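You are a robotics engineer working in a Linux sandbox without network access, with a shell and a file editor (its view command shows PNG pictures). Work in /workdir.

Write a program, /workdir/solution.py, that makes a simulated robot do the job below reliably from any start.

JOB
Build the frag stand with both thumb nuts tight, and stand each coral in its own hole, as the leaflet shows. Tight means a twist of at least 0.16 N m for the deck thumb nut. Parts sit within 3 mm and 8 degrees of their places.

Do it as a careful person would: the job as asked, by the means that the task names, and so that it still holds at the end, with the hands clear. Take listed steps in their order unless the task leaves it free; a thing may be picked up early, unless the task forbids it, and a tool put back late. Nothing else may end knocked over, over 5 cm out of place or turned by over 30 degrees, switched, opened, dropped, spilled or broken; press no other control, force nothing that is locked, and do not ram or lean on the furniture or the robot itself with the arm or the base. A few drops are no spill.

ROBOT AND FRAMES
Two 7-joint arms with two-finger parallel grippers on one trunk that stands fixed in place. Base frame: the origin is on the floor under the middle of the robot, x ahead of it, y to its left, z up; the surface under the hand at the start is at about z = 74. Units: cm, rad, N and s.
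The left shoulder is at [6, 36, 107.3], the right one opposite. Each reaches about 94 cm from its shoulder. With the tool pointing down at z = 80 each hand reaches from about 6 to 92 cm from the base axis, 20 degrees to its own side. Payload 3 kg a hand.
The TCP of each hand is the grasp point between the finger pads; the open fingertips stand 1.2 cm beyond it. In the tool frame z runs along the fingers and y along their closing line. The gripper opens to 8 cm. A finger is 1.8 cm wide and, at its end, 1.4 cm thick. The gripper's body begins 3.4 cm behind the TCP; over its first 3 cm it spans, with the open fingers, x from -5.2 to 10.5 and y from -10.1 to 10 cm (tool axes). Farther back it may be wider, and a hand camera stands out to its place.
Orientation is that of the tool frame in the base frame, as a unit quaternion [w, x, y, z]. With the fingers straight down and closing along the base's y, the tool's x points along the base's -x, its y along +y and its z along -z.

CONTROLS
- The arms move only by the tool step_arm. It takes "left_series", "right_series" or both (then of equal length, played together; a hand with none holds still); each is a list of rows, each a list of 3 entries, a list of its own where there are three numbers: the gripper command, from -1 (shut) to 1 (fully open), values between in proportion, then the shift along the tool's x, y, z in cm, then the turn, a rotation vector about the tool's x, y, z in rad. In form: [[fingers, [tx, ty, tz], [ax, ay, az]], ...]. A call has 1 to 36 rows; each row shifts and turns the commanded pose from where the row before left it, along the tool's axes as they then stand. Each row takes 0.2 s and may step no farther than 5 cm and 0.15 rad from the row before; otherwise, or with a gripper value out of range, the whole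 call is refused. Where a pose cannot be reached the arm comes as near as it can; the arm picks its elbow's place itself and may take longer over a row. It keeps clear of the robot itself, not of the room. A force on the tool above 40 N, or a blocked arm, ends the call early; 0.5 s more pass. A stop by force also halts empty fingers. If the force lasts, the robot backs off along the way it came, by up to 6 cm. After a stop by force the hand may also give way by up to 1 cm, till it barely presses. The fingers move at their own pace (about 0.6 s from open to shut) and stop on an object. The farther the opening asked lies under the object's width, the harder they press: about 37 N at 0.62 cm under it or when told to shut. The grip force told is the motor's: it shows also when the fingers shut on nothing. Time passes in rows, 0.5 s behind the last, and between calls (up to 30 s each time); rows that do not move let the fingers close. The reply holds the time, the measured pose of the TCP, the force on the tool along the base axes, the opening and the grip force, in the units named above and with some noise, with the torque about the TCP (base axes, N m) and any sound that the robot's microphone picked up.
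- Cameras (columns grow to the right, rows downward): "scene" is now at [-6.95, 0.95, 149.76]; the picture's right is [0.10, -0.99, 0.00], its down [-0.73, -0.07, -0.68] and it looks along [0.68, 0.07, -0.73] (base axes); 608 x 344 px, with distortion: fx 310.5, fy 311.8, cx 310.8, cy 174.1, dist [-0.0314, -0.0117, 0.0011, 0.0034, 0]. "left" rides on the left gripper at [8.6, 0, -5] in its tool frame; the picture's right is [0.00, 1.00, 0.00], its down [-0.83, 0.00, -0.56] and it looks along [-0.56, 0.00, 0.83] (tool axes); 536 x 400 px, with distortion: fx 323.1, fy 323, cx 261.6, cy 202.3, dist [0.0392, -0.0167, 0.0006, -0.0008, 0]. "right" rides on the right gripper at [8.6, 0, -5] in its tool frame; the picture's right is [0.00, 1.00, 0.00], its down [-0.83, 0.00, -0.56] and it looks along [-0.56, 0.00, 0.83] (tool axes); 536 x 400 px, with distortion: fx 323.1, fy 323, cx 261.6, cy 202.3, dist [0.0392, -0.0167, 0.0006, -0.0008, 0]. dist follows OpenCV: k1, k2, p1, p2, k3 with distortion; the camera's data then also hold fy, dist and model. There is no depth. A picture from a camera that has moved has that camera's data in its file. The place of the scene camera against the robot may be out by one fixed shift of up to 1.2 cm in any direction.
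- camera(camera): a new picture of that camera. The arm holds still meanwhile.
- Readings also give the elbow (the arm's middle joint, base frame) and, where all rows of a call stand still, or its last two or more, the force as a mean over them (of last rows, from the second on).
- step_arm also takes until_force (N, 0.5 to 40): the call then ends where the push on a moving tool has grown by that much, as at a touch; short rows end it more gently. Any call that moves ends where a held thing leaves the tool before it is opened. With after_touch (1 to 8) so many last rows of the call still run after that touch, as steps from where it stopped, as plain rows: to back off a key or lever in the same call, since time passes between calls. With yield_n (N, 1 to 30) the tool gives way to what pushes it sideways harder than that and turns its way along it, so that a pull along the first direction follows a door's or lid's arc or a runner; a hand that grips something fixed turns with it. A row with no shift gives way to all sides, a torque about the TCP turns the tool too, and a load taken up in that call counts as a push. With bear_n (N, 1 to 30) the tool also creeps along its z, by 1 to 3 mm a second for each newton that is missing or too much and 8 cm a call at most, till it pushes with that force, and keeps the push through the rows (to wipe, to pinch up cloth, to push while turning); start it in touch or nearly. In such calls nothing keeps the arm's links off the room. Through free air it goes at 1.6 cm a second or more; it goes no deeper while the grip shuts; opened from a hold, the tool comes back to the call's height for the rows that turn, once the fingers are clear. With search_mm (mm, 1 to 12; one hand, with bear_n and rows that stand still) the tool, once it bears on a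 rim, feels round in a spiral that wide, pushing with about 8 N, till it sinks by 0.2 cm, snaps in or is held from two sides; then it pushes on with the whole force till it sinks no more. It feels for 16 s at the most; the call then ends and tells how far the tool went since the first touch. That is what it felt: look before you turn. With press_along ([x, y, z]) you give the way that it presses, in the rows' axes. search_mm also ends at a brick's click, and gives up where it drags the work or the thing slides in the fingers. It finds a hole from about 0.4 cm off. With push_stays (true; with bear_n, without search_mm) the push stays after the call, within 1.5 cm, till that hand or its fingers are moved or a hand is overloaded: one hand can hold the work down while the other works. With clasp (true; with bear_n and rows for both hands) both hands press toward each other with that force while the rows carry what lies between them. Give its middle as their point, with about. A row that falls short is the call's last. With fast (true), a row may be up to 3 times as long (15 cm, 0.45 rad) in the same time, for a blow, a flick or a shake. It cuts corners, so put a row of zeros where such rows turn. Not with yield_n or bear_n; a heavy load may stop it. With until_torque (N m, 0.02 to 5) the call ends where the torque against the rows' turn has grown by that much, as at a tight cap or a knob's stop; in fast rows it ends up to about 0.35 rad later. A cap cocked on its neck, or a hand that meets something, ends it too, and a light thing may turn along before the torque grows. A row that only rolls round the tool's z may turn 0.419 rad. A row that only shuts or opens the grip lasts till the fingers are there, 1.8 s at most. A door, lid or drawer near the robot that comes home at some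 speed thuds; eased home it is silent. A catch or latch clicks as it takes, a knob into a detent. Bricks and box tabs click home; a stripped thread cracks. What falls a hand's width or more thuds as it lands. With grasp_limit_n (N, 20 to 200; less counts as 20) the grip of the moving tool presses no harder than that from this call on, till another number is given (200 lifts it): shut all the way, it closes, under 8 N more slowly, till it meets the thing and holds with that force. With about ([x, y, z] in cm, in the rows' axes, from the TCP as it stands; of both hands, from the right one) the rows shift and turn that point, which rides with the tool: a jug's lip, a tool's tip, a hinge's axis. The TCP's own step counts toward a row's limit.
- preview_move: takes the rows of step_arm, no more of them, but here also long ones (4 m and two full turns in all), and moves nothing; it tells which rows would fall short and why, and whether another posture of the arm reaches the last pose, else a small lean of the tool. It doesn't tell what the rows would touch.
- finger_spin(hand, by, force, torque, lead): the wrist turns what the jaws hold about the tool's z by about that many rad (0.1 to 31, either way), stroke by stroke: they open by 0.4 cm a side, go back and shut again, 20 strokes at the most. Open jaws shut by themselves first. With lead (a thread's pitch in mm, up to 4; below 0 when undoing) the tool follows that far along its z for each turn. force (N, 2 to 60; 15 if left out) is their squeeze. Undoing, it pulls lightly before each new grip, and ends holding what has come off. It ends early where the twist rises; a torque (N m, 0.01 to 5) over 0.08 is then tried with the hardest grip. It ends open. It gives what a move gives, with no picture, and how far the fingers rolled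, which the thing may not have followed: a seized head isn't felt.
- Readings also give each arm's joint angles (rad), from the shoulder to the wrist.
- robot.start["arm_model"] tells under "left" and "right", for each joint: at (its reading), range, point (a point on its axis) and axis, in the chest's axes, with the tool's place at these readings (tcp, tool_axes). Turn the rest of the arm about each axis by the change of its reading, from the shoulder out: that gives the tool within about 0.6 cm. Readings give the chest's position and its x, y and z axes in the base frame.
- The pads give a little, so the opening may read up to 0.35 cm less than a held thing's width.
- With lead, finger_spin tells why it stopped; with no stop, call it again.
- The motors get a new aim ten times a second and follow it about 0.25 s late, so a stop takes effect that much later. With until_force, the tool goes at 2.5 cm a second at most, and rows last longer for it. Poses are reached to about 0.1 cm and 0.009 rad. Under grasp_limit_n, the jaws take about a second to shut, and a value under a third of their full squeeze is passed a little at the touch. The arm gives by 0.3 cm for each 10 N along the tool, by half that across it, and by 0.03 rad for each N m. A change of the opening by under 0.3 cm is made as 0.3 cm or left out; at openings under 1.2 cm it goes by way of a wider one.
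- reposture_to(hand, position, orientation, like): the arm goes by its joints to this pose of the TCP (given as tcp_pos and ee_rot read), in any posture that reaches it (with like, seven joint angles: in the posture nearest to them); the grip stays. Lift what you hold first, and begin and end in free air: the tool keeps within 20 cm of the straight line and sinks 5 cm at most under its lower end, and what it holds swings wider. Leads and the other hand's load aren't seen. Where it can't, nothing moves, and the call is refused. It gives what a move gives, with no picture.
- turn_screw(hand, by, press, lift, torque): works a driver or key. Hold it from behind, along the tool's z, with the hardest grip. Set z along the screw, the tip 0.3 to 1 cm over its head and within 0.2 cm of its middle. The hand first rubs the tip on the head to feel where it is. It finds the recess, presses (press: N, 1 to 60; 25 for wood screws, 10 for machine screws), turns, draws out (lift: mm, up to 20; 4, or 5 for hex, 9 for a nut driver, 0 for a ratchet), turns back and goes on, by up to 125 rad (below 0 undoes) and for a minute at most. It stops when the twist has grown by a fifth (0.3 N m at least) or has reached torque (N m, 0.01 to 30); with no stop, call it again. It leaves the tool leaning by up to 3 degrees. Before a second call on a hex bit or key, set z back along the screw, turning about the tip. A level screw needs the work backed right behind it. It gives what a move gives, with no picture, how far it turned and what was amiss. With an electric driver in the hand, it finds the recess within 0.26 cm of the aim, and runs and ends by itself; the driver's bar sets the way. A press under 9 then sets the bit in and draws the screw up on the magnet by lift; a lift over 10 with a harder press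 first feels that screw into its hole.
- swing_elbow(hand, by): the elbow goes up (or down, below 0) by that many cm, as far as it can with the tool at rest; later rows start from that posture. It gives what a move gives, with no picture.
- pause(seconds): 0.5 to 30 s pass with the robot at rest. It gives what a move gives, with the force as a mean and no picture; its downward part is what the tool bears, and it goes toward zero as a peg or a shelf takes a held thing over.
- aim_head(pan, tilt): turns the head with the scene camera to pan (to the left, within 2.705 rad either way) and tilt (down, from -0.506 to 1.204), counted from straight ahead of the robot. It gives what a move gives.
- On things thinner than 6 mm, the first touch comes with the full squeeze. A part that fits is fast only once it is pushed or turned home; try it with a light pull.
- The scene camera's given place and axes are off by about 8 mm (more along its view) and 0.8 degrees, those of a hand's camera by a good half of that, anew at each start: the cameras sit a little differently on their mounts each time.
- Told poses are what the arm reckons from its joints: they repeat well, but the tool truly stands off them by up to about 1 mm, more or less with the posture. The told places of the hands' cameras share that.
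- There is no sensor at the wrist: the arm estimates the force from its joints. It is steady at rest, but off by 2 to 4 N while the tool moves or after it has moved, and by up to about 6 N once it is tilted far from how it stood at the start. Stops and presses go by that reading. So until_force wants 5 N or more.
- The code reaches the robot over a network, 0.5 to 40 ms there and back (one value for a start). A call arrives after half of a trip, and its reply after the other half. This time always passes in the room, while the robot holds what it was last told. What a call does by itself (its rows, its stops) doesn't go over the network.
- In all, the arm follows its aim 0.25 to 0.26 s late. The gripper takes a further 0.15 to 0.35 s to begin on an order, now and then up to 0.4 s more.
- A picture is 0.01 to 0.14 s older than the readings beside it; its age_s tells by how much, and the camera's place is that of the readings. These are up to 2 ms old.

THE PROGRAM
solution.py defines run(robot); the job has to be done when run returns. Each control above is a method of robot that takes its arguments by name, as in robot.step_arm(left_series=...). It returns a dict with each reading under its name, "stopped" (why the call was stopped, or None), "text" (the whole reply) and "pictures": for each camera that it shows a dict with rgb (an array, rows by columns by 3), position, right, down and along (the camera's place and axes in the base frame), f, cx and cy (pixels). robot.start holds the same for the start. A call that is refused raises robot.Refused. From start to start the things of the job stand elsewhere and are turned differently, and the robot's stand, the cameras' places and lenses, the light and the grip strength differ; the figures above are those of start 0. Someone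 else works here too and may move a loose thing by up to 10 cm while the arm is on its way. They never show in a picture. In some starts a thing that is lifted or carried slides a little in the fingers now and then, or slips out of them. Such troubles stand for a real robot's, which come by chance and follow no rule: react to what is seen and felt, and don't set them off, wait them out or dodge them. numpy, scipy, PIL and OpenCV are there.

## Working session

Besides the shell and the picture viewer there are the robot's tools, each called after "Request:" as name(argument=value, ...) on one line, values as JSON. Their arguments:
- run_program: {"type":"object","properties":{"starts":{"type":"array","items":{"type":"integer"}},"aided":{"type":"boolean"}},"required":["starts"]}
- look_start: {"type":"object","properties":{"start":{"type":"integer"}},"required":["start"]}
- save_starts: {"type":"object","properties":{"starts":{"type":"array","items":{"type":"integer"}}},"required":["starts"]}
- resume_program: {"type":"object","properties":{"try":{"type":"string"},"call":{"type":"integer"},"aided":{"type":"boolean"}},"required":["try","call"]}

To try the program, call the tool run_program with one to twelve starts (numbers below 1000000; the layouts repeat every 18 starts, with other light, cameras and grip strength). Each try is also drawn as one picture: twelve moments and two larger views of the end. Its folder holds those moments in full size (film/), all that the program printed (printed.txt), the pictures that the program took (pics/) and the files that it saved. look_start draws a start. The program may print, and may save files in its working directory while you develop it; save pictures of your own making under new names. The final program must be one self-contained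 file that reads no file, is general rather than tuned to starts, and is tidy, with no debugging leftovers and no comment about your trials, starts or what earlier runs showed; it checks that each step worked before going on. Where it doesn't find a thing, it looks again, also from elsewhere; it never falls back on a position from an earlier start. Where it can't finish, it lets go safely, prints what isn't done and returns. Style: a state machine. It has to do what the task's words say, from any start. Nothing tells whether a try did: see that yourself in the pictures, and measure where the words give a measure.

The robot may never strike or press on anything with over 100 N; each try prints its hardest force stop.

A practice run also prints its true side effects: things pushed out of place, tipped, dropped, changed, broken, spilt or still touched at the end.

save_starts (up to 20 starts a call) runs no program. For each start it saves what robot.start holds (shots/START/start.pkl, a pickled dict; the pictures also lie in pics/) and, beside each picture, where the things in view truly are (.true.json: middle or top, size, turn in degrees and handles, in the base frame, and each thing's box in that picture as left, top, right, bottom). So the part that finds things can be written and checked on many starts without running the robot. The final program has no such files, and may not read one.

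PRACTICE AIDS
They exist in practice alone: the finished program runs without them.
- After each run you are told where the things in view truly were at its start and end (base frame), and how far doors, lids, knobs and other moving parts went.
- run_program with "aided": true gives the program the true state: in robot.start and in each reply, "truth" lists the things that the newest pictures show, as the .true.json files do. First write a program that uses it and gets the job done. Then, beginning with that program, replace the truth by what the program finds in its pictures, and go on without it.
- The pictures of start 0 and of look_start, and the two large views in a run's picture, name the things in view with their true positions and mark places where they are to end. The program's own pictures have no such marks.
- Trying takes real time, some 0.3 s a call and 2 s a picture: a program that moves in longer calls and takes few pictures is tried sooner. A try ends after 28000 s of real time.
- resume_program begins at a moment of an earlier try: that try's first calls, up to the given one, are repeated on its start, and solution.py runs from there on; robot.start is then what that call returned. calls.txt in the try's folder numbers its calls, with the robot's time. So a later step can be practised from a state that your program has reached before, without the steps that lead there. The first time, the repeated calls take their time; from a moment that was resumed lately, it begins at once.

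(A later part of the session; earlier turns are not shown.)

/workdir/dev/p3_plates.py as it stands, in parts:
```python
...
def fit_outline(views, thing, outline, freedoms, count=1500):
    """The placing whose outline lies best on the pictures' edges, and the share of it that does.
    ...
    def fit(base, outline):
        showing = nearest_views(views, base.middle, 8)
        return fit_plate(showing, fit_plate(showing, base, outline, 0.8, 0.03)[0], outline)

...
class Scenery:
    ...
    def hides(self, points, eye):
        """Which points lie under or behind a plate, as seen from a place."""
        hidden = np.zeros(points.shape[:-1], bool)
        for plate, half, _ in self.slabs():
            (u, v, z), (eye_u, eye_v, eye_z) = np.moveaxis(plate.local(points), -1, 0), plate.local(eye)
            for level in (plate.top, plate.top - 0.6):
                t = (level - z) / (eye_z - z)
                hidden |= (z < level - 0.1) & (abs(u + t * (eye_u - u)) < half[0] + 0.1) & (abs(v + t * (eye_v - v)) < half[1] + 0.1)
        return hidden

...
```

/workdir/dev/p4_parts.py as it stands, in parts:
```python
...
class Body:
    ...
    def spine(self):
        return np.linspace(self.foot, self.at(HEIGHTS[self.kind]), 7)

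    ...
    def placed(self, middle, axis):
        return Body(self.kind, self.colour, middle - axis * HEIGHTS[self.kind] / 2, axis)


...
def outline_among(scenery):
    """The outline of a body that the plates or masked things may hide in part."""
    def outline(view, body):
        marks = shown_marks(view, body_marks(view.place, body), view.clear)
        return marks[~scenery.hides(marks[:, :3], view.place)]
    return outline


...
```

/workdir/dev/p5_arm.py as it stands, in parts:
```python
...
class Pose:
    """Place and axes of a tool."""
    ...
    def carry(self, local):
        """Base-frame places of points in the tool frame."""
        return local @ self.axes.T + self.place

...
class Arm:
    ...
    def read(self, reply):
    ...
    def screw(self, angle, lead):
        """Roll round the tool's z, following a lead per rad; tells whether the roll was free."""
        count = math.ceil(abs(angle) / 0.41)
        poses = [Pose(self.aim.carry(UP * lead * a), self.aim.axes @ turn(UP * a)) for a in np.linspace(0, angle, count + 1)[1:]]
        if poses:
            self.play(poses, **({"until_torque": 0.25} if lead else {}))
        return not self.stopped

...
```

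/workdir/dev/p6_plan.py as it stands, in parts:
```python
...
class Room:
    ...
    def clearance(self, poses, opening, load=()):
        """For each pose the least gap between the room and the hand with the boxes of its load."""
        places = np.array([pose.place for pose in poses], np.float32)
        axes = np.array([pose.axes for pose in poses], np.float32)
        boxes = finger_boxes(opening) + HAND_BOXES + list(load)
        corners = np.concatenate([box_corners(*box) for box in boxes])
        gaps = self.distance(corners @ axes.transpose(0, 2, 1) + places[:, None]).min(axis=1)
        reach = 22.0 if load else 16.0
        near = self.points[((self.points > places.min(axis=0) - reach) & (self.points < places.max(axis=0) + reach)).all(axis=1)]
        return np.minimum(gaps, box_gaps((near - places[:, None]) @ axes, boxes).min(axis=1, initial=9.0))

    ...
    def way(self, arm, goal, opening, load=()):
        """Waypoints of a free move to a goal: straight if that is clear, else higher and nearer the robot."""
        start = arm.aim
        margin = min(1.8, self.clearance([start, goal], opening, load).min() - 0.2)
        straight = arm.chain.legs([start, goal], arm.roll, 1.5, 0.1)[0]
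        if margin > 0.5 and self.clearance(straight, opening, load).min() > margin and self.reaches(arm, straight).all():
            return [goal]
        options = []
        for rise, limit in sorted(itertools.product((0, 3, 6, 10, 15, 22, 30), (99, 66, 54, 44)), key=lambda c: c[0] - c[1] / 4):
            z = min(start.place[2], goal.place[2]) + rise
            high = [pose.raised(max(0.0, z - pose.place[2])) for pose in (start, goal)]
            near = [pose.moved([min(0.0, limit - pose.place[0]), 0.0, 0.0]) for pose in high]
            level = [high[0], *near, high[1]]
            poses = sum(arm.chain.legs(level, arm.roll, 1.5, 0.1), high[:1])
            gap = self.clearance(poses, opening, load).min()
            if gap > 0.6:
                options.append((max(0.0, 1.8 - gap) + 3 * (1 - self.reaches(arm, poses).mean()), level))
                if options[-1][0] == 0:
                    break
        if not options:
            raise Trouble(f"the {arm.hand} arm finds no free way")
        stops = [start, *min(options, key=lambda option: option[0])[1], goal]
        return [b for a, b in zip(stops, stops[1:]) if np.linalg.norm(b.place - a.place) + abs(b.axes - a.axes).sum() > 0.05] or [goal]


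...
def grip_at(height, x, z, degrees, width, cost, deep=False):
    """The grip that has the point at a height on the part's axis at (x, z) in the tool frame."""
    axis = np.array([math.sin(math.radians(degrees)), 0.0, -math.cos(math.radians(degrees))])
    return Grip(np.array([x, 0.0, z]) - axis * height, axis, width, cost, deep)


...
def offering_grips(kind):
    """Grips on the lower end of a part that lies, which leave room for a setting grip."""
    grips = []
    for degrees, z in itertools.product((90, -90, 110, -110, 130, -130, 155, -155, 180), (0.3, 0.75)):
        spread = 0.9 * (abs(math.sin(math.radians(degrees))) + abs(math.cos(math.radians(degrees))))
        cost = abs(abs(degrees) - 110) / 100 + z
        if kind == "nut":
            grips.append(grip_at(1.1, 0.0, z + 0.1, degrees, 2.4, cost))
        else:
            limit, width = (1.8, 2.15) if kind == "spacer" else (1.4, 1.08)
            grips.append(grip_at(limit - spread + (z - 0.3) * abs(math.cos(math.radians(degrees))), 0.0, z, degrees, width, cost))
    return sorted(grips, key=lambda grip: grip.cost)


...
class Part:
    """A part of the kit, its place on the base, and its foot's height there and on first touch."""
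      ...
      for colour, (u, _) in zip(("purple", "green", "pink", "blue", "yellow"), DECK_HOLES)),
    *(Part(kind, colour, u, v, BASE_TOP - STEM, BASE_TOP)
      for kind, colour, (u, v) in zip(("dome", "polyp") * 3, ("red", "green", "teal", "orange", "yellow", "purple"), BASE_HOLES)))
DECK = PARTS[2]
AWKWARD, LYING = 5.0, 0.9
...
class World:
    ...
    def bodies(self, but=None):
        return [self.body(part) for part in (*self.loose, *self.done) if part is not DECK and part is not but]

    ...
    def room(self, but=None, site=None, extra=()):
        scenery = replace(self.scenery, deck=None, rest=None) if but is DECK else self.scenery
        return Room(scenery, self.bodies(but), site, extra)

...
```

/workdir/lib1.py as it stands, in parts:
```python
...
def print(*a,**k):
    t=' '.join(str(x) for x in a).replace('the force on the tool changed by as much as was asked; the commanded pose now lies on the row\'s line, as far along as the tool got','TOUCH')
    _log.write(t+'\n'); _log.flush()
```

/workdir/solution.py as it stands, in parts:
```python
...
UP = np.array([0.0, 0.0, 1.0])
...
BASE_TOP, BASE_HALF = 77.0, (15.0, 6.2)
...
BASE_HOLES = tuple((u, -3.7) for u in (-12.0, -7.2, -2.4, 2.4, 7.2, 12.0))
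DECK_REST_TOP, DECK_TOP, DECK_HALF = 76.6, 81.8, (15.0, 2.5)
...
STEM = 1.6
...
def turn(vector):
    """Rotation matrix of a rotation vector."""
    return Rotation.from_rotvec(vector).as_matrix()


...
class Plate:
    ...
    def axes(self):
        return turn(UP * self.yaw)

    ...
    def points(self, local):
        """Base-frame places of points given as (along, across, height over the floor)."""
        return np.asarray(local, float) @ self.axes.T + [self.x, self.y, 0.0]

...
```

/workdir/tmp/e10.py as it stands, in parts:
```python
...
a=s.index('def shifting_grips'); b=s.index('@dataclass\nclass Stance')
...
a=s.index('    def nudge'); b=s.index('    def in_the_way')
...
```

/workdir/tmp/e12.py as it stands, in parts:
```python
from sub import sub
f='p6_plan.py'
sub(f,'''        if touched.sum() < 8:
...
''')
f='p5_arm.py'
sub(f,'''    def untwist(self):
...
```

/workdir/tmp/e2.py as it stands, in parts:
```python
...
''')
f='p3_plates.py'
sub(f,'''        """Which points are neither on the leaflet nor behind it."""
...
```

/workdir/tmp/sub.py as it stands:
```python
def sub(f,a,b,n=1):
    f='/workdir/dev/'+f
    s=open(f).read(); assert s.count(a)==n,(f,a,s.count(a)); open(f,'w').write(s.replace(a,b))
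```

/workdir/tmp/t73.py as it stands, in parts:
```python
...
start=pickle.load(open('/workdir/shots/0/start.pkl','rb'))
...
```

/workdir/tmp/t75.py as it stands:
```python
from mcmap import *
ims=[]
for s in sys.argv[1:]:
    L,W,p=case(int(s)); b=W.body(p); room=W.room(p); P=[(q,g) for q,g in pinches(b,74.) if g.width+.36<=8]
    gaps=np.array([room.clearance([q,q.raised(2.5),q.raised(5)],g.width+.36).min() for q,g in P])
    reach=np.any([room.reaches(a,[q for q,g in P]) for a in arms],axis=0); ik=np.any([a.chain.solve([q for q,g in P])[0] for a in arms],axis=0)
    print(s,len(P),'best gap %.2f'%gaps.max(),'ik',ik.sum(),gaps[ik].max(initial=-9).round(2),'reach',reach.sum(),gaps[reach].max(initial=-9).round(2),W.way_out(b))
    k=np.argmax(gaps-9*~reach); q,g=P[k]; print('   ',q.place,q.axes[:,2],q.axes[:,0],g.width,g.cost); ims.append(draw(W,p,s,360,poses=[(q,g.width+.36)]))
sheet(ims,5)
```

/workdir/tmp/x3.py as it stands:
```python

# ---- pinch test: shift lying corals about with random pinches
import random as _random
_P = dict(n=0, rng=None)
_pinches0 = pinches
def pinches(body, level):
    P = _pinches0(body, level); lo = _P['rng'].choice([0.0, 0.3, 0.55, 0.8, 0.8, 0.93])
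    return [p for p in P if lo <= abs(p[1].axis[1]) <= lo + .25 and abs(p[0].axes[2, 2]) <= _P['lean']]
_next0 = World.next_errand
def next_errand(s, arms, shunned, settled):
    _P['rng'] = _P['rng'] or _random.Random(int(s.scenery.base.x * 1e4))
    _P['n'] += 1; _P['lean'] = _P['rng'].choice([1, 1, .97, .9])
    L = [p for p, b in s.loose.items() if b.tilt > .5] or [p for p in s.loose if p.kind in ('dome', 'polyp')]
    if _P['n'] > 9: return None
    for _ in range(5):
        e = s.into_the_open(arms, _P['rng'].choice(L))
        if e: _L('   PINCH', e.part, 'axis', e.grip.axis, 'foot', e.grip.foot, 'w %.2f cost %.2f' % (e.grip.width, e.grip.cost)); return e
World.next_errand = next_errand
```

```bash
cd /workdir; cat dev/p4_parts.py dev/p4z_spacers.py
```

```text
# ---------------------------------------------------------------- corals, nuts and spacers

CORALS = ("branch", "dome", "polyp")
HUES = {"red": 1, "orange": 23, "yellow": 52, "green": 118, "teal": 173, "blue": 222, "purple": 267, "pink": 334}

# Each shape is a stack of cylinders: bottom, top, radius, how solid, how coloured, how bare.
PLUG = ((0.0, 1.6, 0.54, 1, 0, 1), (1.6, 2.4, 1.5, 1, 0, 1))
SHAPES = {kind: np.array(layers, np.float32) for kind, layers in {
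    "branch": PLUG + ((2.4, 2.55, 1.3, 1, 1, 0), (2.55, 5.8, 0.5, 0.9, 1, 0), (3.4, 6.4, 1.1, 0.4, 1, 0)),
    "dome": PLUG + ((2.4, 3.2, 1.38, 1, 1, 0), (3.2, 3.8, 1.17, 1, 1, 0), (3.8, 4.25, 0.75, 1, 1, 0)),
    "polyp": PLUG + ((2.4, 2.55, 1.3, 1, 1, 0), (2.55, 3.5, 1.05, 0.8, 1, 0), (3.5, 4.05, 1.33, 0.85, 0.95, 0)),
    "nut": ((0.0, 0.5, 0.7, 1, 1, 0), (0.5, 1.7, 1.22, 1, 1, 0)),
    "spacer": ((0.0, 4.0, 1.08, 1, 1, 0),)}.items()}
HEIGHTS = {"branch": 6.6, "dome": 4.4, "polyp": 4.2, "nut": 1.7, "spacer": 4.0, "deck": THICK}
# The turned pieces of each part, whose edges are sharp: bottom, top, radius.
TURNED = {"spacer": ((0.0, 4.0, 1.08),), "nut": ((0.0, 0.55, 0.78), (0.55, 1.7, 1.2)),
          **dict.fromkeys(CORALS, ((0.1, 1.6, 0.55), (1.6, 2.25, 1.51)))}
# Circles that show on each part from one end, at a bore or where the colour begins: height, radius, end.
CIRCLES = {"spacer": ((4.0, 0.49, 1), (0.0, 0.49, -1)), "nut": ((1.7, 0.33, 1), (0.0, 0.33, -1)),
           **dict.fromkeys(CORALS, ((2.4, 1.31, 1),))}


@dataclass
class Body:
    """A round part: the middle of its bottom and its axis."""
    kind: str
    colour: str
    foot: np.ndarray
    axis: np.ndarray

    def at(self, height):
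        return self.foot + self.axis * height

    @property
    def middle(self):
        return self.at(HEIGHTS[self.kind] / 2)

    @property
    def heart(self):
        """The middle of its coloured piece."""
        return self.middle + self.axis * 1.2 * (self.kind in CORALS)

    @property
    def tilt(self):
        return math.acos(np.clip(self.axis[2], -1, 1))

    @property
    def plumb(self):
        return abs(self.axis[2]) == 1

    def skin(self):
        """Points all over its outside."""
        spokes = ring(14)[:, :2] @ np.array(across(self.axis))
        rings = [self.at(z) + spokes * (radius + 0.7 * (1 - solid))
                 for low, high, radius, solid in SHAPES[self.kind][:, :4]
                 for z in np.linspace(low, high, 2 + int((high - low) / 0.9))]
        return np.concatenate([*rings, self.at(HEIGHTS[self.kind]) + spokes[::3] * 0.5, self.foot[None]])

    def gap(self, points):
        """The least distance of some points from its axis."""
        return np.linalg.norm(self.spine()[:, None] - points, axis=-1).min()

    def spine(self):
        return np.linspace(self.foot, self.at(HEIGHTS[self.kind]), 7)

    def shifted(self, change):
        """This body after a shift and a turn about its middle."""
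        return self.placed(self.middle + change[:3], turn(change[3:]) @ self.axis)

    def placed(self, middle, axis):
        return Body(self.kind, self.colour, middle - axis * HEIGHTS[self.kind] / 2, axis)


def body_marks(eye, body):
    """The sharp edges of a body that face a place."""
    sides = np.array(across(body.axis))
    level, height = sides @ (eye - body.foot), body.axis @ (eye - body.foot)
    marks = [circle_marks(body.at(z), body.axis, radius) for z, radius, end in CIRCLES[body.kind] if end * (height - z) > 0]
    for low, high, radius in TURNED[body.kind]:
        for z, capped in ((low, height < low), (high, height > high)):
            rim = circle_marks(body.at(z), body.axis, radius, int(radius * 40))
            marks.append(rim[((rim[:, :3] - body.at(z)) @ sides.T @ level > radius ** 2) != capped])
        for sign in (-1, 1):
            angle = math.atan2(level[1], level[0]) + sign * math.acos(min(1.0, radius / np.linalg.norm(level)))
            side = radius * heading(angle)[:2] @ sides
            marks.append([[*(body.at(z) + side), *body.axis] for z in np.arange(low + 0.08, high, 0.16)])
    marks = np.concatenate(marks)
    rays = marks[:, :3] + unit(eye - marks[:, :3]) * np.arange(0.3, 6.0, 0.15)[:, None, None] - body.foot
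    up, out = rays @ body.axis, np.linalg.norm(rays @ sides.T, axis=-1)
    inside = [(up > low) & (up < high) & (out < radius - 0.05) for low, high, radius in SHAPES[body.kind][:, :3]]
    return marks[~np.any(inside, axis=(0, 1))]


def body_outline(view, body):
    """The edges that a picture shows of a body in the open; of the deck, which lies across the hand, its bores."""
    if body.kind != "deck":
        return shown_marks(view, body_marks(view.place, body), view.free)
    along = np.cross(view.tool[:, 1], body.axis)
    marks = [circle_marks(body.at(THICK) + u * along, body.axis, radius, 20) for u, _, radius in DECK_BORES]
    return shown_marks(view, np.concatenate(marks), view.free)


def outline_among(scenery):
    """The outline of a body that the plates or masked things may hide in part."""
    def outline(view, body):
        marks = shown_marks(view, body_marks(view.place, body), view.clear)
        return marks[~scenery.hides(marks[:, :3], view.place)]
    return outline


def wide_areas(view, mask):
    """The parts of a mask that are too wide to belong to a coral."""
    size = int(4.2 * view.lens[0, 0] / max(view.place[2] - TABLE - 3, 12.0)) | 1
    wide = cv2.morphologyEx(mask.astype(np.uint8), cv2.MORPH_OPEN, np.ones((size, size), np.uint8))
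    return cv2.dilate(wide, np.ones((7, 7), np.uint8))


def colour_maps(view, colour):
    """How far each pixel shows a colour and a bare plug, and how much it tells about either."""
    if colour not in view.maps:
        rgb = cv2.GaussianBlur(view.rgb, (0, 0), 0.6)
        hue, saturation, value = cv2.split(cv2.cvtColor(rgb, cv2.COLOR_RGB2HSV))
        vivid = np.clip((saturation - 0.33) / 0.14, 0, 1) * np.clip(value / 0.06 - 1, 0, 1)
        warmth = (rgb[..., 0] - rgb[..., 2]) / (rgb[..., 0] + rgb[..., 2] + 0.03)
        gaps = abs((np.arange(361)[:, None] - list(HUES.values()) + 180) % 360 - 180)
        own = vivid * (gaps.argmin(axis=1) == list(HUES).index(colour))[hue.astype(int)]
        bare = np.clip((warmth + 0.06) / 0.08, 0, 1) * (1 - vivid)
        tells = 1 - vivid * (own == 0)
        maps = [own, bare, tells, tells * (1 - wide_areas(view, (warmth > -0.06) | (view.raw[..., 2] > 250)))]
        view.maps[colour] = np.round(np.dstack(maps) * 255).astype(np.uint8)
    return view.maps[colour] * np.float32(1 / 255)


class Sight:
    """The rays of some pictures round a place, and what each of them shows."""

    def __init__(self, views, colour, centre, scenery, pitch, radius):
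        span = np.arange(-radius, radius + 0.01, pitch)
        a, b = (g[np.hypot(*np.meshgrid(span, span)) <= radius] for g in np.meshgrid(span, span))
        parts = [np.zeros((0, 10))]
        for view in views:
            first, second = across(unit(centre - view.place))
            points = centre + np.outer(a, first) + np.outer(b, second)
            values, seen = (found[0] for found in view.sample(colour_maps(view, colour), points[None], view.clear))
            rays = unit(points - view.place)
            over, hidden = scenery.screens(points, rays)
            sharp = min(1.0, 30.0 / np.linalg.norm(centre - view.place)) ** 2
            weights = values[:, 2:] * (sharp * seen * np.where(hidden, values[:, 0], 1))[:, None]
            weights[:, 1] *= 0.7 * ~over
            parts.append(np.c_[points - centre, rays, values[:, :2], weights][weights[:, 0] > 0.01])
        table = np.concatenate(parts).astype(np.float32).T.copy()
        self.centre, self.pitch = centre, pitch
        self.points, self.rays, self.shown, self.weights = table[:3], table[3:6], table[6:8], table[8:]

    def paint(self, bodies, soft):
        """What the rays would show of each of several placings of one body: colour, then plug."""
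        bottom, top, radius, solid, coloured, bare = SHAPES[bodies[0].kind].T[:, :, None, None]
        feet = np.array([body.foot - self.centre for body in bodies], np.float32)
        axes = np.array([body.axis for body in bodies], np.float32)
        cos = axes @ self.rays
        sin = np.sqrt(np.maximum(1 - cos * cos, 1e-5))
        depth = -feet @ self.rays
        depth += (self.points * self.rays).sum(axis=0)
        up = (axes @ self.points - (axes * feet).sum(axis=1)[:, None] - depth * cos) / sin
        square = (self.points ** 2).sum(axis=0) - 2 * feet @ self.points + (feet ** 2).sum(axis=1)[:, None]
        side = np.sqrt(np.maximum(square - depth * depth - up * up, 1e-5))
        beyond = abs(up - (top + bottom) / 2 * sin) - (top - bottom) / 2 * sin
        flat = radius * np.maximum(abs(cos), 0.03)
        p, q = np.maximum(beyond, 0) / flat, side / radius
        size = np.sqrt(p * p + q * q)
        gap = size * (size - 1) / np.sqrt((p / flat) ** 2 + (q / radius) ** 2)
        gap = np.maximum(np.maximum(gap, side - radius), beyond - flat)
        covers = solid * np.clip(0.5 - gap / (2 * soft), 0, 1)
        tints, images = np.stack([coloured, bare], axis=1), []
        for order in (1, -1):
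            image = np.zeros((2, *cos.shape), np.float32)
            for cover, tint in zip(covers[::order], tints[::order]):
                image += cover * (tint - image)
            images.append(image)
        return np.where(cos < 0, *images).swapaxes(0, 1)

    def scores(self, bodies, soft=0.15):
        """Agreement, from 0 to 1, of each placing with the pictures."""
        painted = self.paint(bodies, soft)
        return (2 * (self.weights * painted * self.shown).sum(axis=(1, 2))
                / ((self.weights * (painted ** 2 + self.shown ** 2)).sum(axis=(1, 2)) + 0.3 / self.pitch ** 2))

    def fit(self, body, freedoms, softs):
        """The placing that suits the pictures best; each freedom is a likely shift and turn."""
        values, nudges = np.zeros(len(freedoms)), np.diag(0.04 / np.linalg.norm(freedoms * [1, 1, 1, 2, 2, 2], axis=1))
        root = np.sqrt(self.weights).ravel() * self.pitch / 0.06
        for soft in softs:
            painted = self.paint([body.shifted((values + nudge) @ freedoms) for nudge in (0 * values, *nudges)], soft)
            painted = painted.reshape(len(painted), -1)
            slopes = (painted[1:] - painted[0]) / nudges.diagonal()[:, None] * root
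            misses = (self.shown.ravel() - painted[0]) * root
            values = values + np.linalg.solve(slopes @ slopes.T + np.eye(len(values)), slopes @ misses - values)
        return body.shifted(values @ freedoms)


def freedoms_of(body):
    """How a body may be off: one that stands on either end only slides, another may also tumble."""
    if body.plumb:
        return np.eye(6)[:2] * 2.0
    return np.r_[np.eye(6)[:3] * [[2.0], [2.0], [1.0]], np.c_[np.zeros((2, 3)), across(body.axis)]]


def refine(views, body, scenery):
    """Fit a body closely; gives it with a score from 0 to 1."""
    reach = min(3.9, 1.7 + HEIGHTS[body.kind] / 2)
    sight, freedoms = Sight(views, body.colour, body.middle, scenery, reach / 24, reach), freedoms_of(body)
    body, share = fit_outline(views, sight.fit(body, freedoms, (0.3, 0.2, 0.12, 0.12)), outline_among(scenery), 0.08 * freedoms)
    return body, sight.scores([body])[0] * (min(1.0, 0.5 + share / 1.2) if body.kind == "nut" else 1.0)


def locate(views, kind, colour, spot, scenery):
    """How a part of this kind stands or lies with its colour at a spot, and the score of that."""
    views, level = nearest_views(views, spot, 6), scenery.level_at(spot)
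    rough = Sight(views, colour, spot, scenery, *((0.25, 3.0) if kind == "nut" else (0.33, 4.6)))
    standing = Body(kind, colour, np.array([spot[0], spot[1], level]), UP)
    bodies = [rough.fit(standing, freedoms_of(standing), (0.7, 0.5, 0.3, 0.3))]
    if kind in CORALS:
        bodies += [replace(standing, foot=hole - UP * STEM) for hole in scenery.holes()
                   if np.linalg.norm(hole - standing.foot) < 1.5]
    if kind == "nut":
        bodies.append(standing.placed(bodies[0].middle, -UP))
    if kind not in CORALS or rough.scores(bodies, 0.25).max() < 0.8:
        head, radius = (1.2, 1.5) if kind in CORALS else (0.0, 1.15)
        axes = [turn(heading(angle) * tilt) @ UP for tilt, count in ((1.6, 12), (2.5, 4 * (kind in CORALS)))
                for angle in np.linspace(0, math.tau, count, endpoint=False)]
        lying = [standing.placed(standing.foot + UP * radius - head * axis * [1, 1, 0], axis) for axis in axes]
        lying = [lying[k] for k in np.argsort(-rough.scores(lying, 0.5))[:3]]
        lying = [rough.fit(body, freedoms_of(body), (0.7, 0.6, 0.5, 0.4, 0.3, 0.3)) for body in lying]
        lying = [body for body in lying if body.tilt > 0.3 and -1.7 < body.skin()[:, 2].min() - level < 1.0]
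        lying = sorted(lying, key=lambda body: -rough.scores([body], 0.25)[0])[:2 if kind == "nut" else 1]
        bodies += [body for body in lying if rough.scores([body], 0.25)[0] > rough.scores(bodies, 0.25).max() - 0.02]
    return max((refine(views, body, scenery) for body in bodies), key=lambda fit: fit[1] + 0.03 * fit[0].plumb)


def colour_spots(views, colour, scenery):
    """The places where most pictures show a patch of a colour, the clearest first."""
    leaflet = scenery.solids()[len(scenery.slabs()):]
    maps = [colour_maps(view, colour)[..., 0] * (view.clear & ~view.cover(leaflet, 1)) for view in views]
    levels = (75.2, 76.8, 78.5, 80.5, 83.0)
    votes = np.array([top_down(views, maps, z) for z in levels])
    votes = ndimage.gaussian_filter(votes, (0, 1.3, 1.3)) - ndimage.gaussian_filter(votes, (0, 6, 6))
    votes *= scenery.open_ground(GRID)
    peaks = np.argwhere((votes == ndimage.maximum_filter(votes, (9, 11, 11))) & (votes > 0.05))
    return [GRID[i, j] + UP * levels[k] for k, i, j in sorted(peaks, key=lambda peak: -votes[tuple(peak)])]


def find_bodies(views, colour, kinds, scenery, others):
    """The bodies that can be found of some kinds of one colour; `others` are known already."""
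    def apart(points, bodies):
        return all(body.gap(points) > 1.3 for body in bodies)

    for view in views:
        view.mask([body.skin() for body in others if body.colour == colour])
    fits, best, total = {kind: [None] for kind in kinds}, [None] * len(kinds), 0.0
    spots = [spot for spot in colour_spots(views, colour, scenery) if apart(spot, others)]
    for spot in spots[:len(kinds) + 6]:
        for kind in fits:
            body, score = locate(views, kind, colour, spot, scenery)
            if apart(body.spine()[1:-1], others):
                fits[kind].append((body, score))
        for choice in itertools.product(*(fits[kind] for kind in kinds)):
            chosen = [fit for fit in choice if fit]
            worth = sum(score - 0.5 - 0.12 * (body.tilt > 0) for body, score in chosen)
            if worth > total and all(apart(a.spine(), [b]) for (a, _), (b, _) in itertools.combinations(chosen, 2)):
                best, total = choice, worth
        if total > 0.35 * len(kinds):
            break
    found, missing = [fit[0] for fit in best if fit], [kind for kind, fit in zip(kinds, best) if not fit]
    return found + (find_bodies(views, colour, missing, scenery, others + found) if found and missing else [])


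def sight_held(views, body, tcp, tool):
    """How a held part sits now: as it was or sunk a little, else slid and turned between the fingers."""
    def freedoms(shifts, sinking, turns):
        shifts = np.r_[tool.T * np.c_[shifts], [sinking * (UP - tool[:, 1] * tool[2, 1])]]
        spins = tool.T[:2] * np.c_[turns]
        return np.r_[np.c_[shifts, np.zeros((4, 3))], np.c_[np.cross(spins, body.middle - tcp), spins]]

    lever = 0.3 if body.kind == "deck" else 1.0
    sunk, share = fit_outline(views, body, body_outline, freedoms([0.08, 0.08, 0.05], 0.3, [0.01, 0.02 * lever]))
    slid, better = fit_outline(views, body, body_outline, freedoms([0.35, 0.08, 0.2], 0.5, [0.04, 0.2 * lever]))
    return (slid, better) if share < min(0.42, better - 0.1) else (sunk, share)



# ---------------------------------------------------------------- the spacers
# They are as dark as the base and the shadows, so they are known by their edges.

# Postures: the heights that the middle may have, and the axes.
STANDING = (np.array([TABLE, RACK_TOP, BASE_TOP]) + 2.0, [UP])
TUMBLED = (np.arange(TABLE + 1.05, BASE_TOP + 1.3, 0.25),
           [turn(heading(angle) * tilt) @ UP
            for tilt, sweep, count in ((1.57, math.pi, 14), (1.25, math.tau, 20), (0.95, math.tau, 18), (0.6, math.tau, 12))
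            for angle in np.arange(count) * sweep / count])
SCAN_REACH = 3.2


def darkness(view):
    """How dark each pixel is against the table, with narrow gleams left out."""
    if "dark" not in view.maps:
        rgb = cv2.morphologyEx(cv2.GaussianBlur(view.rgb, (0, 0), 0.6), cv2.MORPH_OPEN, np.ones((5, 5), np.uint8))
        view.maps["dark"] = np.clip((0.8 - (rgb / TABLE_COLOUR).max(axis=2)) / 0.25, 0, 1)
    return view.maps["dark"]


def darkness_at(views, points, scenery):
    """Which pictures show each of some points (a two-dimensional array of them), and how dark they show it."""
    darks, shown = zip(*(view.sample(darkness(view), points) for view in views))
    shown = np.array(shown) & [~scenery.hides(points, view.place) for view in views]
    return shown, (darks * shown).sum(axis=0) / (shown.sum(axis=0) + 0.1)


def fit_spacer(views, body, scenery):
    """Fit a spacer closely; gives it with a score from 0 to 1."""
    body, share = fit_outline(views, body, outline_among(scenery), 0.13 * freedoms_of(body), 400 if body.plumb else 1200)
    shown, dark = darkness_at(views, body.spine()[None, 1:-1], scenery)
    rests = replace(scenery, leaflet=None).gaps(body.skin()).min() < 0.4 and scenery.gaps(body.spine()[2:-2]).min() > 0.5
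    bare = scenery.open_ground(body.middle) and scenery.hides(body.skin(), body.middle + 100 * UP).mean() < 0.55
    signs = share / 0.55, (dark * shown).sum() / (0.6 * shown.sum() + 0.1), body.plumb + (1 + shown.any(axis=2).sum()) / 4
    return body, (rests and bare) * np.minimum(signs, 1.0).prod()


def scan(views, centre, levels, axes, scenery, others):
    """For each of some axes the spacer near a point whose outline the pictures show best; the likely ones, best first."""
    span = np.arange(-SCAN_REACH, SCAN_REACH + 0.1, 0.2)
    places = np.stack(np.meshgrid(centre[0] + span, centre[1] + span, levels), -1).reshape(-1, 3)
    shown, dark = (found[..., 0, :] for found in darkness_at(views, places[None], scenery))
    dark *= scenery.gaps(places) > 0.8
    for body in others:
        dark *= spatial.cKDTree(body.spine()).query(places, distance_upper_bound=2.0)[0] > (1.8 if body.kind == "spacer" else 0.9)
    bodies = [Body("spacer", "black", centre - axis * HEIGHTS["spacer"] / 2, axis) for axis in axes]
    shares = np.zeros((len(axes), len(places)), np.float32)
    for view, seen in zip(views, shown):
        size = int(3.2 * view.lens[0, 0] / ((centre - view.place) @ view.axes[:, 2]))
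        pixels = np.clip(np.round(view.project(places)), 0, np.array(view.raw.shape[1::-1]) - 1).astype(int)
        (left, top), (right, bottom) = np.maximum(pixels.min(axis=0) - size, 0), pixels.max(axis=0) + size
        edges = cv2.split(cv2.GaussianBlur(edge_map(view)[top:bottom, left:right], (0, 0), size / 22) * size / 22)
        for share, body in zip(shares, bodies):
            marks, kernels = body_marks(view.place, body), np.zeros((2 * size + 1, 2 * size + 1, 2), np.float32)
            cols, rows = np.clip(np.round(view.project(marks[:, :3]) - view.project(centre)), -size, size).astype(int).T
            np.add.at(kernels, (rows + size, cols + size), edge_vectors(view, marks) / len(marks))
            response = sum(cv2.filter2D(edge, -1, kernel) for edge, kernel in zip(edges, cv2.split(kernels)))
            share += seen * response[pixels[:, 1] - top, pixels[:, 0] - left]
    shares *= np.minimum(1.0, dark / 0.7) / (shown.sum(axis=0) + 1.0)
    return [bodies[k].placed(places[shares[k].argmax()], axes[k]) for k in np.argsort(-shares.max(axis=1)) if shares[k].max() > 0.12]


def locate_spacer(views, spot, posture, scenery, others=()):
    """The spacer that is near a spot in a posture, or None, and the score of that."""
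    centre = np.array([*spot[:2], TABLE + 2.0])
    views = nearest_views(views, centre, 9)
    fits = [fit_spacer(views, body, scenery) for body in (views and scan(views, centre, *posture, scenery, others))[:4]]
    return max(fits, key=lambda fit: fit[1], default=(None, 0.0))


def dark_spots(views, scenery):
    """The dark places on the table, those that stand out first."""
    promise = np.zeros(GRID.shape[:2])
    for places in (GRID + UP * z for z in (TABLE + 1.1, TABLE + 2.2, BASE_TOP + 1.0)):
        dark = ndimage.uniform_filter(darkness_at(views, places, scenery)[1], 3)
        likely = (dark > 0.6) & (scenery.gaps(places) > 0.9) & scenery.open_ground(places)
        promise = np.maximum(promise, likely * (1 + dark - ndimage.gaussian_filter(dark, 5)))
    while promise.any():
        spot = GRID[np.unravel_index(promise.argmax(), promise.shape)]
        promise[abs(GRID - spot).max(axis=2) < SCAN_REACH - 0.6] = 0
        yield spot


def find_spacers(views, count, scenery, others):
    """Up to so many spacers: first those that stand, then those that lie."""
    for view in views:
        view.mask([])
    fits = []
    for posture, spot in itertools.product((STANDING, TUMBLED), itertools.islice(dark_spots(views, scenery), 90)):
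        body, score = locate_spacer(views, spot, posture, scenery, others)
        rivals = [fit for fit in fits if body and fit[0].gap(body.middle) < 1.8]
        if score > max([0.55] + [fit[1] for fit in rivals]):
            fits = [fit for fit in fits if fit[0].gap(body.middle) >= 1.8] + [(body, score)]
        if sum(score > 0.75 for _, score in fits) >= count:
            break
    return [body for body, _ in sorted(fits, key=lambda fit: -fit[1])[:count]]


def find_again(views, body, scenery):
    """A body as close pictures show it, where it was or nearby, and the score of that."""
    dark = body.kind == "spacer"
    near, score = (fit_spacer if dark else refine)(views, body, scenery)
    if score > (0.8 if body.kind in CORALS else 0.9):
        return near, score
    fits = ([locate_spacer(views, near.middle, posture, scenery) for posture in (STANDING, TUMBLED)] if dark
            else [locate(views, body.kind, body.colour, near.heart, scenery)])
    wide, better = max(fits, key=lambda fit: fit[1])
    return (wide, better) if better > score + 0.04 else (near, score)
```

```bash
cd /workdir; cp -r dev tmp/dev_bak6; cat > tmp/e20.py <<'E'
from sub import sub
sub('p3_plates.py',"""                hidden |= (z < level - 0.1) & (abs(u + t * (eye_u - u)) < half[0] + 0.1) & (abs(v + t * (eye_v - v)) < half[1] + 0.1)
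""","""                beyond = np.maximum(abs(u + t * (eye_u - u)) - half[0], abs(v + t * (eye_v - v)) - half[1])
                hidden |= (z < level - 0.1) & (beyond < 0.1)
""")
sub('p4_parts.py',"""    body, share = fit_outline(views, sight.fit(body, freedoms, (0.3, 0.2, 0.12, 0.12)), outline_among(scenery), 0.08 * freedoms)
""","""    body = sight.fit(body, freedoms, (0.3, 0.2, 0.12, 0.12))
    body, share = fit_outline(views, body, outline_among(scenery), 0.08 * freedoms)
""")
sub('p4z_spacers.py',"""        dark *= spatial.cKDTree(body.spine()).query(places, distance_upper_bound=2.0)[0] > (1.8 if body.kind == "spacer" else 0.9)
""","""        gaps = spatial.cKDTree(body.spine()).query(places, distance_upper_bound=2.0)[0]
        dark *= gaps > (1.8 if body.kind == "spacer" else 0.9)
""")
sub('p4z_spacers.py',"""    return [bodies[k].placed(places[shares[k].argmax()], axes[k]) for k in np.argsort(-shares.max(axis=1)) if shares[k].max() > 0.12]
""","""    peaks = shares.max(axis=1)
    return [bodies[k].placed(places[shares[k].argmax()], axes[k]) for k in np.argsort(-peaks) if peaks[k] > 0.12]
""")
sub('p5_arm.py',"""        count = math.ceil(abs(angle) / 0.41)
        poses = [Pose(self.aim.carry(UP * lead * a), self.aim.axes @ turn(UP * a)) for a in np.linspace(0, angle, count + 1)[1:]]
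""","""        angles = np.linspace(0, angle, math.ceil(abs(angle) / 0.41) + 1)[1:]
        poses = [Pose(self.aim.carry(UP * lead * a), self.aim.axes @ turn(UP * a)) for a in angles]
""")
sub('p6_plan.py',"""        near = self.points[((self.points > places.min(axis=0) - reach) & (self.points < places.max(axis=0) + reach)).all(axis=1)]
""","""        low, high = places.min(axis=0) - reach, places.max(axis=0) + reach
        near = self.points[((self.points > low) & (self.points < high)).all(axis=1)]
""")
sub('p6_plan.py',"""        options = []
        for rise, limit in sorted(itertools.product((0, 3, 6, 10, 15, 22, 30), (99, 66, 54, 44)), key=lambda c: c[0] - c[1] / 4):
""","""        options, detours = [], itertools.product((0, 3, 6, 10, 15, 22, 30), (99, 66, 54, 44))
        for rise, limit in sorted(detours, key=lambda detour: detour[0] - detour[1] / 4):
""")
sub('p6_plan.py',"""        return [b for a, b in zip(stops, stops[1:]) if np.linalg.norm(b.place - a.place) + abs(b.axes - a.axes).sum() > 0.05] or [goal]
""","""        steps = [np.linalg.norm(b.place - a.place) + abs(b.axes - a.axes).sum() for a, b in zip(stops, stops[1:])]
        return [stop for stop, step in zip(stops[1:], steps) if step > 0.05] or [goal]
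""")
sub('p6_plan.py',"""            grips.append(grip_at(limit - spread + (z - 0.3) * abs(math.cos(math.radians(degrees))), 0.0, z, degrees, width, cost))
""","""            grips.append(grip_at(limit - 0.9 * (sin + cos) + (z - 0.3) * cos, 0.0, z, degrees, width, cost))
""")
sub('p6_plan.py',"""        spread = 0.9 * (abs(math.sin(math.radians(degrees))) + abs(math.cos(math.radians(degrees))))
""","""        sin, cos = abs(math.sin(math.radians(degrees))), abs(math.cos(math.radians(degrees)))
""")
sub('p6_plan.py',"""    *(Part(kind, colour, u, v, BASE_TOP - STEM, BASE_TOP)
      for kind, colour, (u, v) in zip(("dome", "polyp") * 3, ("red", "green", "teal", "orange", "yellow", "purple"), BASE_HOLES)))
""","""    *(Part(kind, colour, u, v, BASE_TOP - STEM, BASE_TOP) for kind, colour, (u, v)
      in zip(("dome", "polyp") * 3, ("red", "green", "teal", "orange", "yellow", "purple"), BASE_HOLES)))
""")
sub('p6_plan.py',"""        scenery = replace(self.scenery, deck=None, rest=None) if but is DECK else self.scenery
""","""        scenery = self.scenery
        if but is DECK:
            fallen = scenery.deck is not None and scenery.deck.top < DECK_REST_TOP
            scenery = replace(scenery, deck=None, rest=scenery.rest if fallen else None)
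""")
sub('p4_parts.py',"""(sunk, share)



""","""(sunk, share)


""")
E
cd tmp && python3 e20.py; cd ..; dev/build.sh; python3 tmp/names.py | tail -1; awk 'length>125 {print FILENAME": "FNR": "length}' solution.py; grep -n "open(\|pickle\|trial\|start 0\|debug" solution.py; cat -s solution.py | wc -l; python3 - <<'E'
import re
s=open('/workdir/solution.py').read()
print([s[:m.start()].count('\n') for m in re.finditer(r'\n{4,}',s)])
E
```

```text
2487 solution.py
long []
457:        trials = np.r_[best, draws]
458:        centre, changes = thing.shifted(best[0] @ freedoms), (trials - best[0]) @ freedoms
459:        spins, met, total = turn(changes[:, 3:]).transpose(0, 2, 1), np.zeros(len(trials)), 1e-6
466:                met += (values * seen[..., None]).reshape(len(trials), -1) @ (weights * edge_vectors(view, marks)).ravel()
469:        order = np.argsort(0.015 * (trials ** 2).sum(axis=1) - shares)
470:        best, share = trials[order[:25]], shares[order[0]]
1833:    def into_the_open(self, arms, part, shunned=()):
1914:        shift = self.into_the_open(arms, part, shunned)
1948:        errand = other and (self.aside(arms, other, shunned[other]) or self.into_the_open(arms, other, shunned[other]))
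1949:        return errand or part is not DECK and self.into_the_open(arms, part, shunned[part])
2383
[986]Traceback (most recent call last):
  File "/workdir/tmp/e20.py", line 53, in <module>
    sub('p4_parts.py',"""(sunk, share)
    ~~~^^^^^^^^^^^^^^^^^^^^^^^^^^^^^^^
    
    
    ...<4 lines>...
    
    
    """)
    ^^^^
  File "/workdir/tmp/sub.py", line 3, in sub
    s=open(f).read(); assert s.count(a)==n,(f,a,s.count(a)); open(f,'w').write(s.replace(a,b))
                             ^^^^^^^^^^^^^
AssertionError: ('/workdir/dev/p4_parts.py', '(sunk, share)\n\n\n\n', 0)
```

```bash
cd /workdir; sed -i '1{/^$/d}' dev/p4z_spacers.py; head -2 dev/p4z_spacers.py; sed -i 's/into_the_open/by_any_hold/g' dev/*.py tmp/mc.py tmp/x3.py tmp/t75.py; sed -i 's/\btrials\b/guesses/g' dev/p3_plates.py; dev/build.sh; python3 tmp/names.py | grep -v "unused local" | cut -c1-200; grep -n "open(" solution.py; python3 - <<'E'
import re
s=open('/workdir/solution.py').read()
print([s[:m.start()].count('\n') for m in re.finditer(r'\n{4,}',s)])
E
sed -n 980,990p solution.py; cp solution.py tmp/clean_v1.py
```

```text
# ---------------------------------------------------------------- the spacers
# They are as dark as the base and the shadows, so they are known by their edges.
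2486 solution.py
['Counter', 'Refused', 'T', '__name__', 'add', 'all', 'any', 'append', 'argmax', 'argmin', 'as_matrix', 'as_quat', 'as_rotvec', 'astype', 'cKDTree', 'camera', 'copy', 'default_rng', 'defaultdict', 'di
long []
[]
        shifts = np.r_[tool.T * np.c_[shifts], [sinking * (UP - tool[:, 1] * tool[2, 1])]]
        spins = tool.T[:2] * np.c_[turns]
        return np.r_[np.c_[shifts, np.zeros((4, 3))], np.c_[np.cross(spins, body.middle - tcp), spins]]

    lever = 0.3 if body.kind == "deck" else 1.0
    sunk, share = fit_outline(views, body, body_outline, freedoms([0.08, 0.08, 0.05], 0.3, [0.01, 0.02 * lever]))
    slid, better = fit_outline(views, body, body_outline, freedoms([0.35, 0.08, 0.2], 0.5, [0.04, 0.2 * lever]))
    return (slid, better) if share < min(0.42, better - 0.1) else (sunk, share)


# ---------------------------------------------------------------- the spacers
```

```bash
cd /workdir; grep -l "KEYS" runs/03*/log.txt | head; grep -h "KEYS" runs/033*/log.txt | head -2 | cut -c1-600
```

```text
(no output)
```

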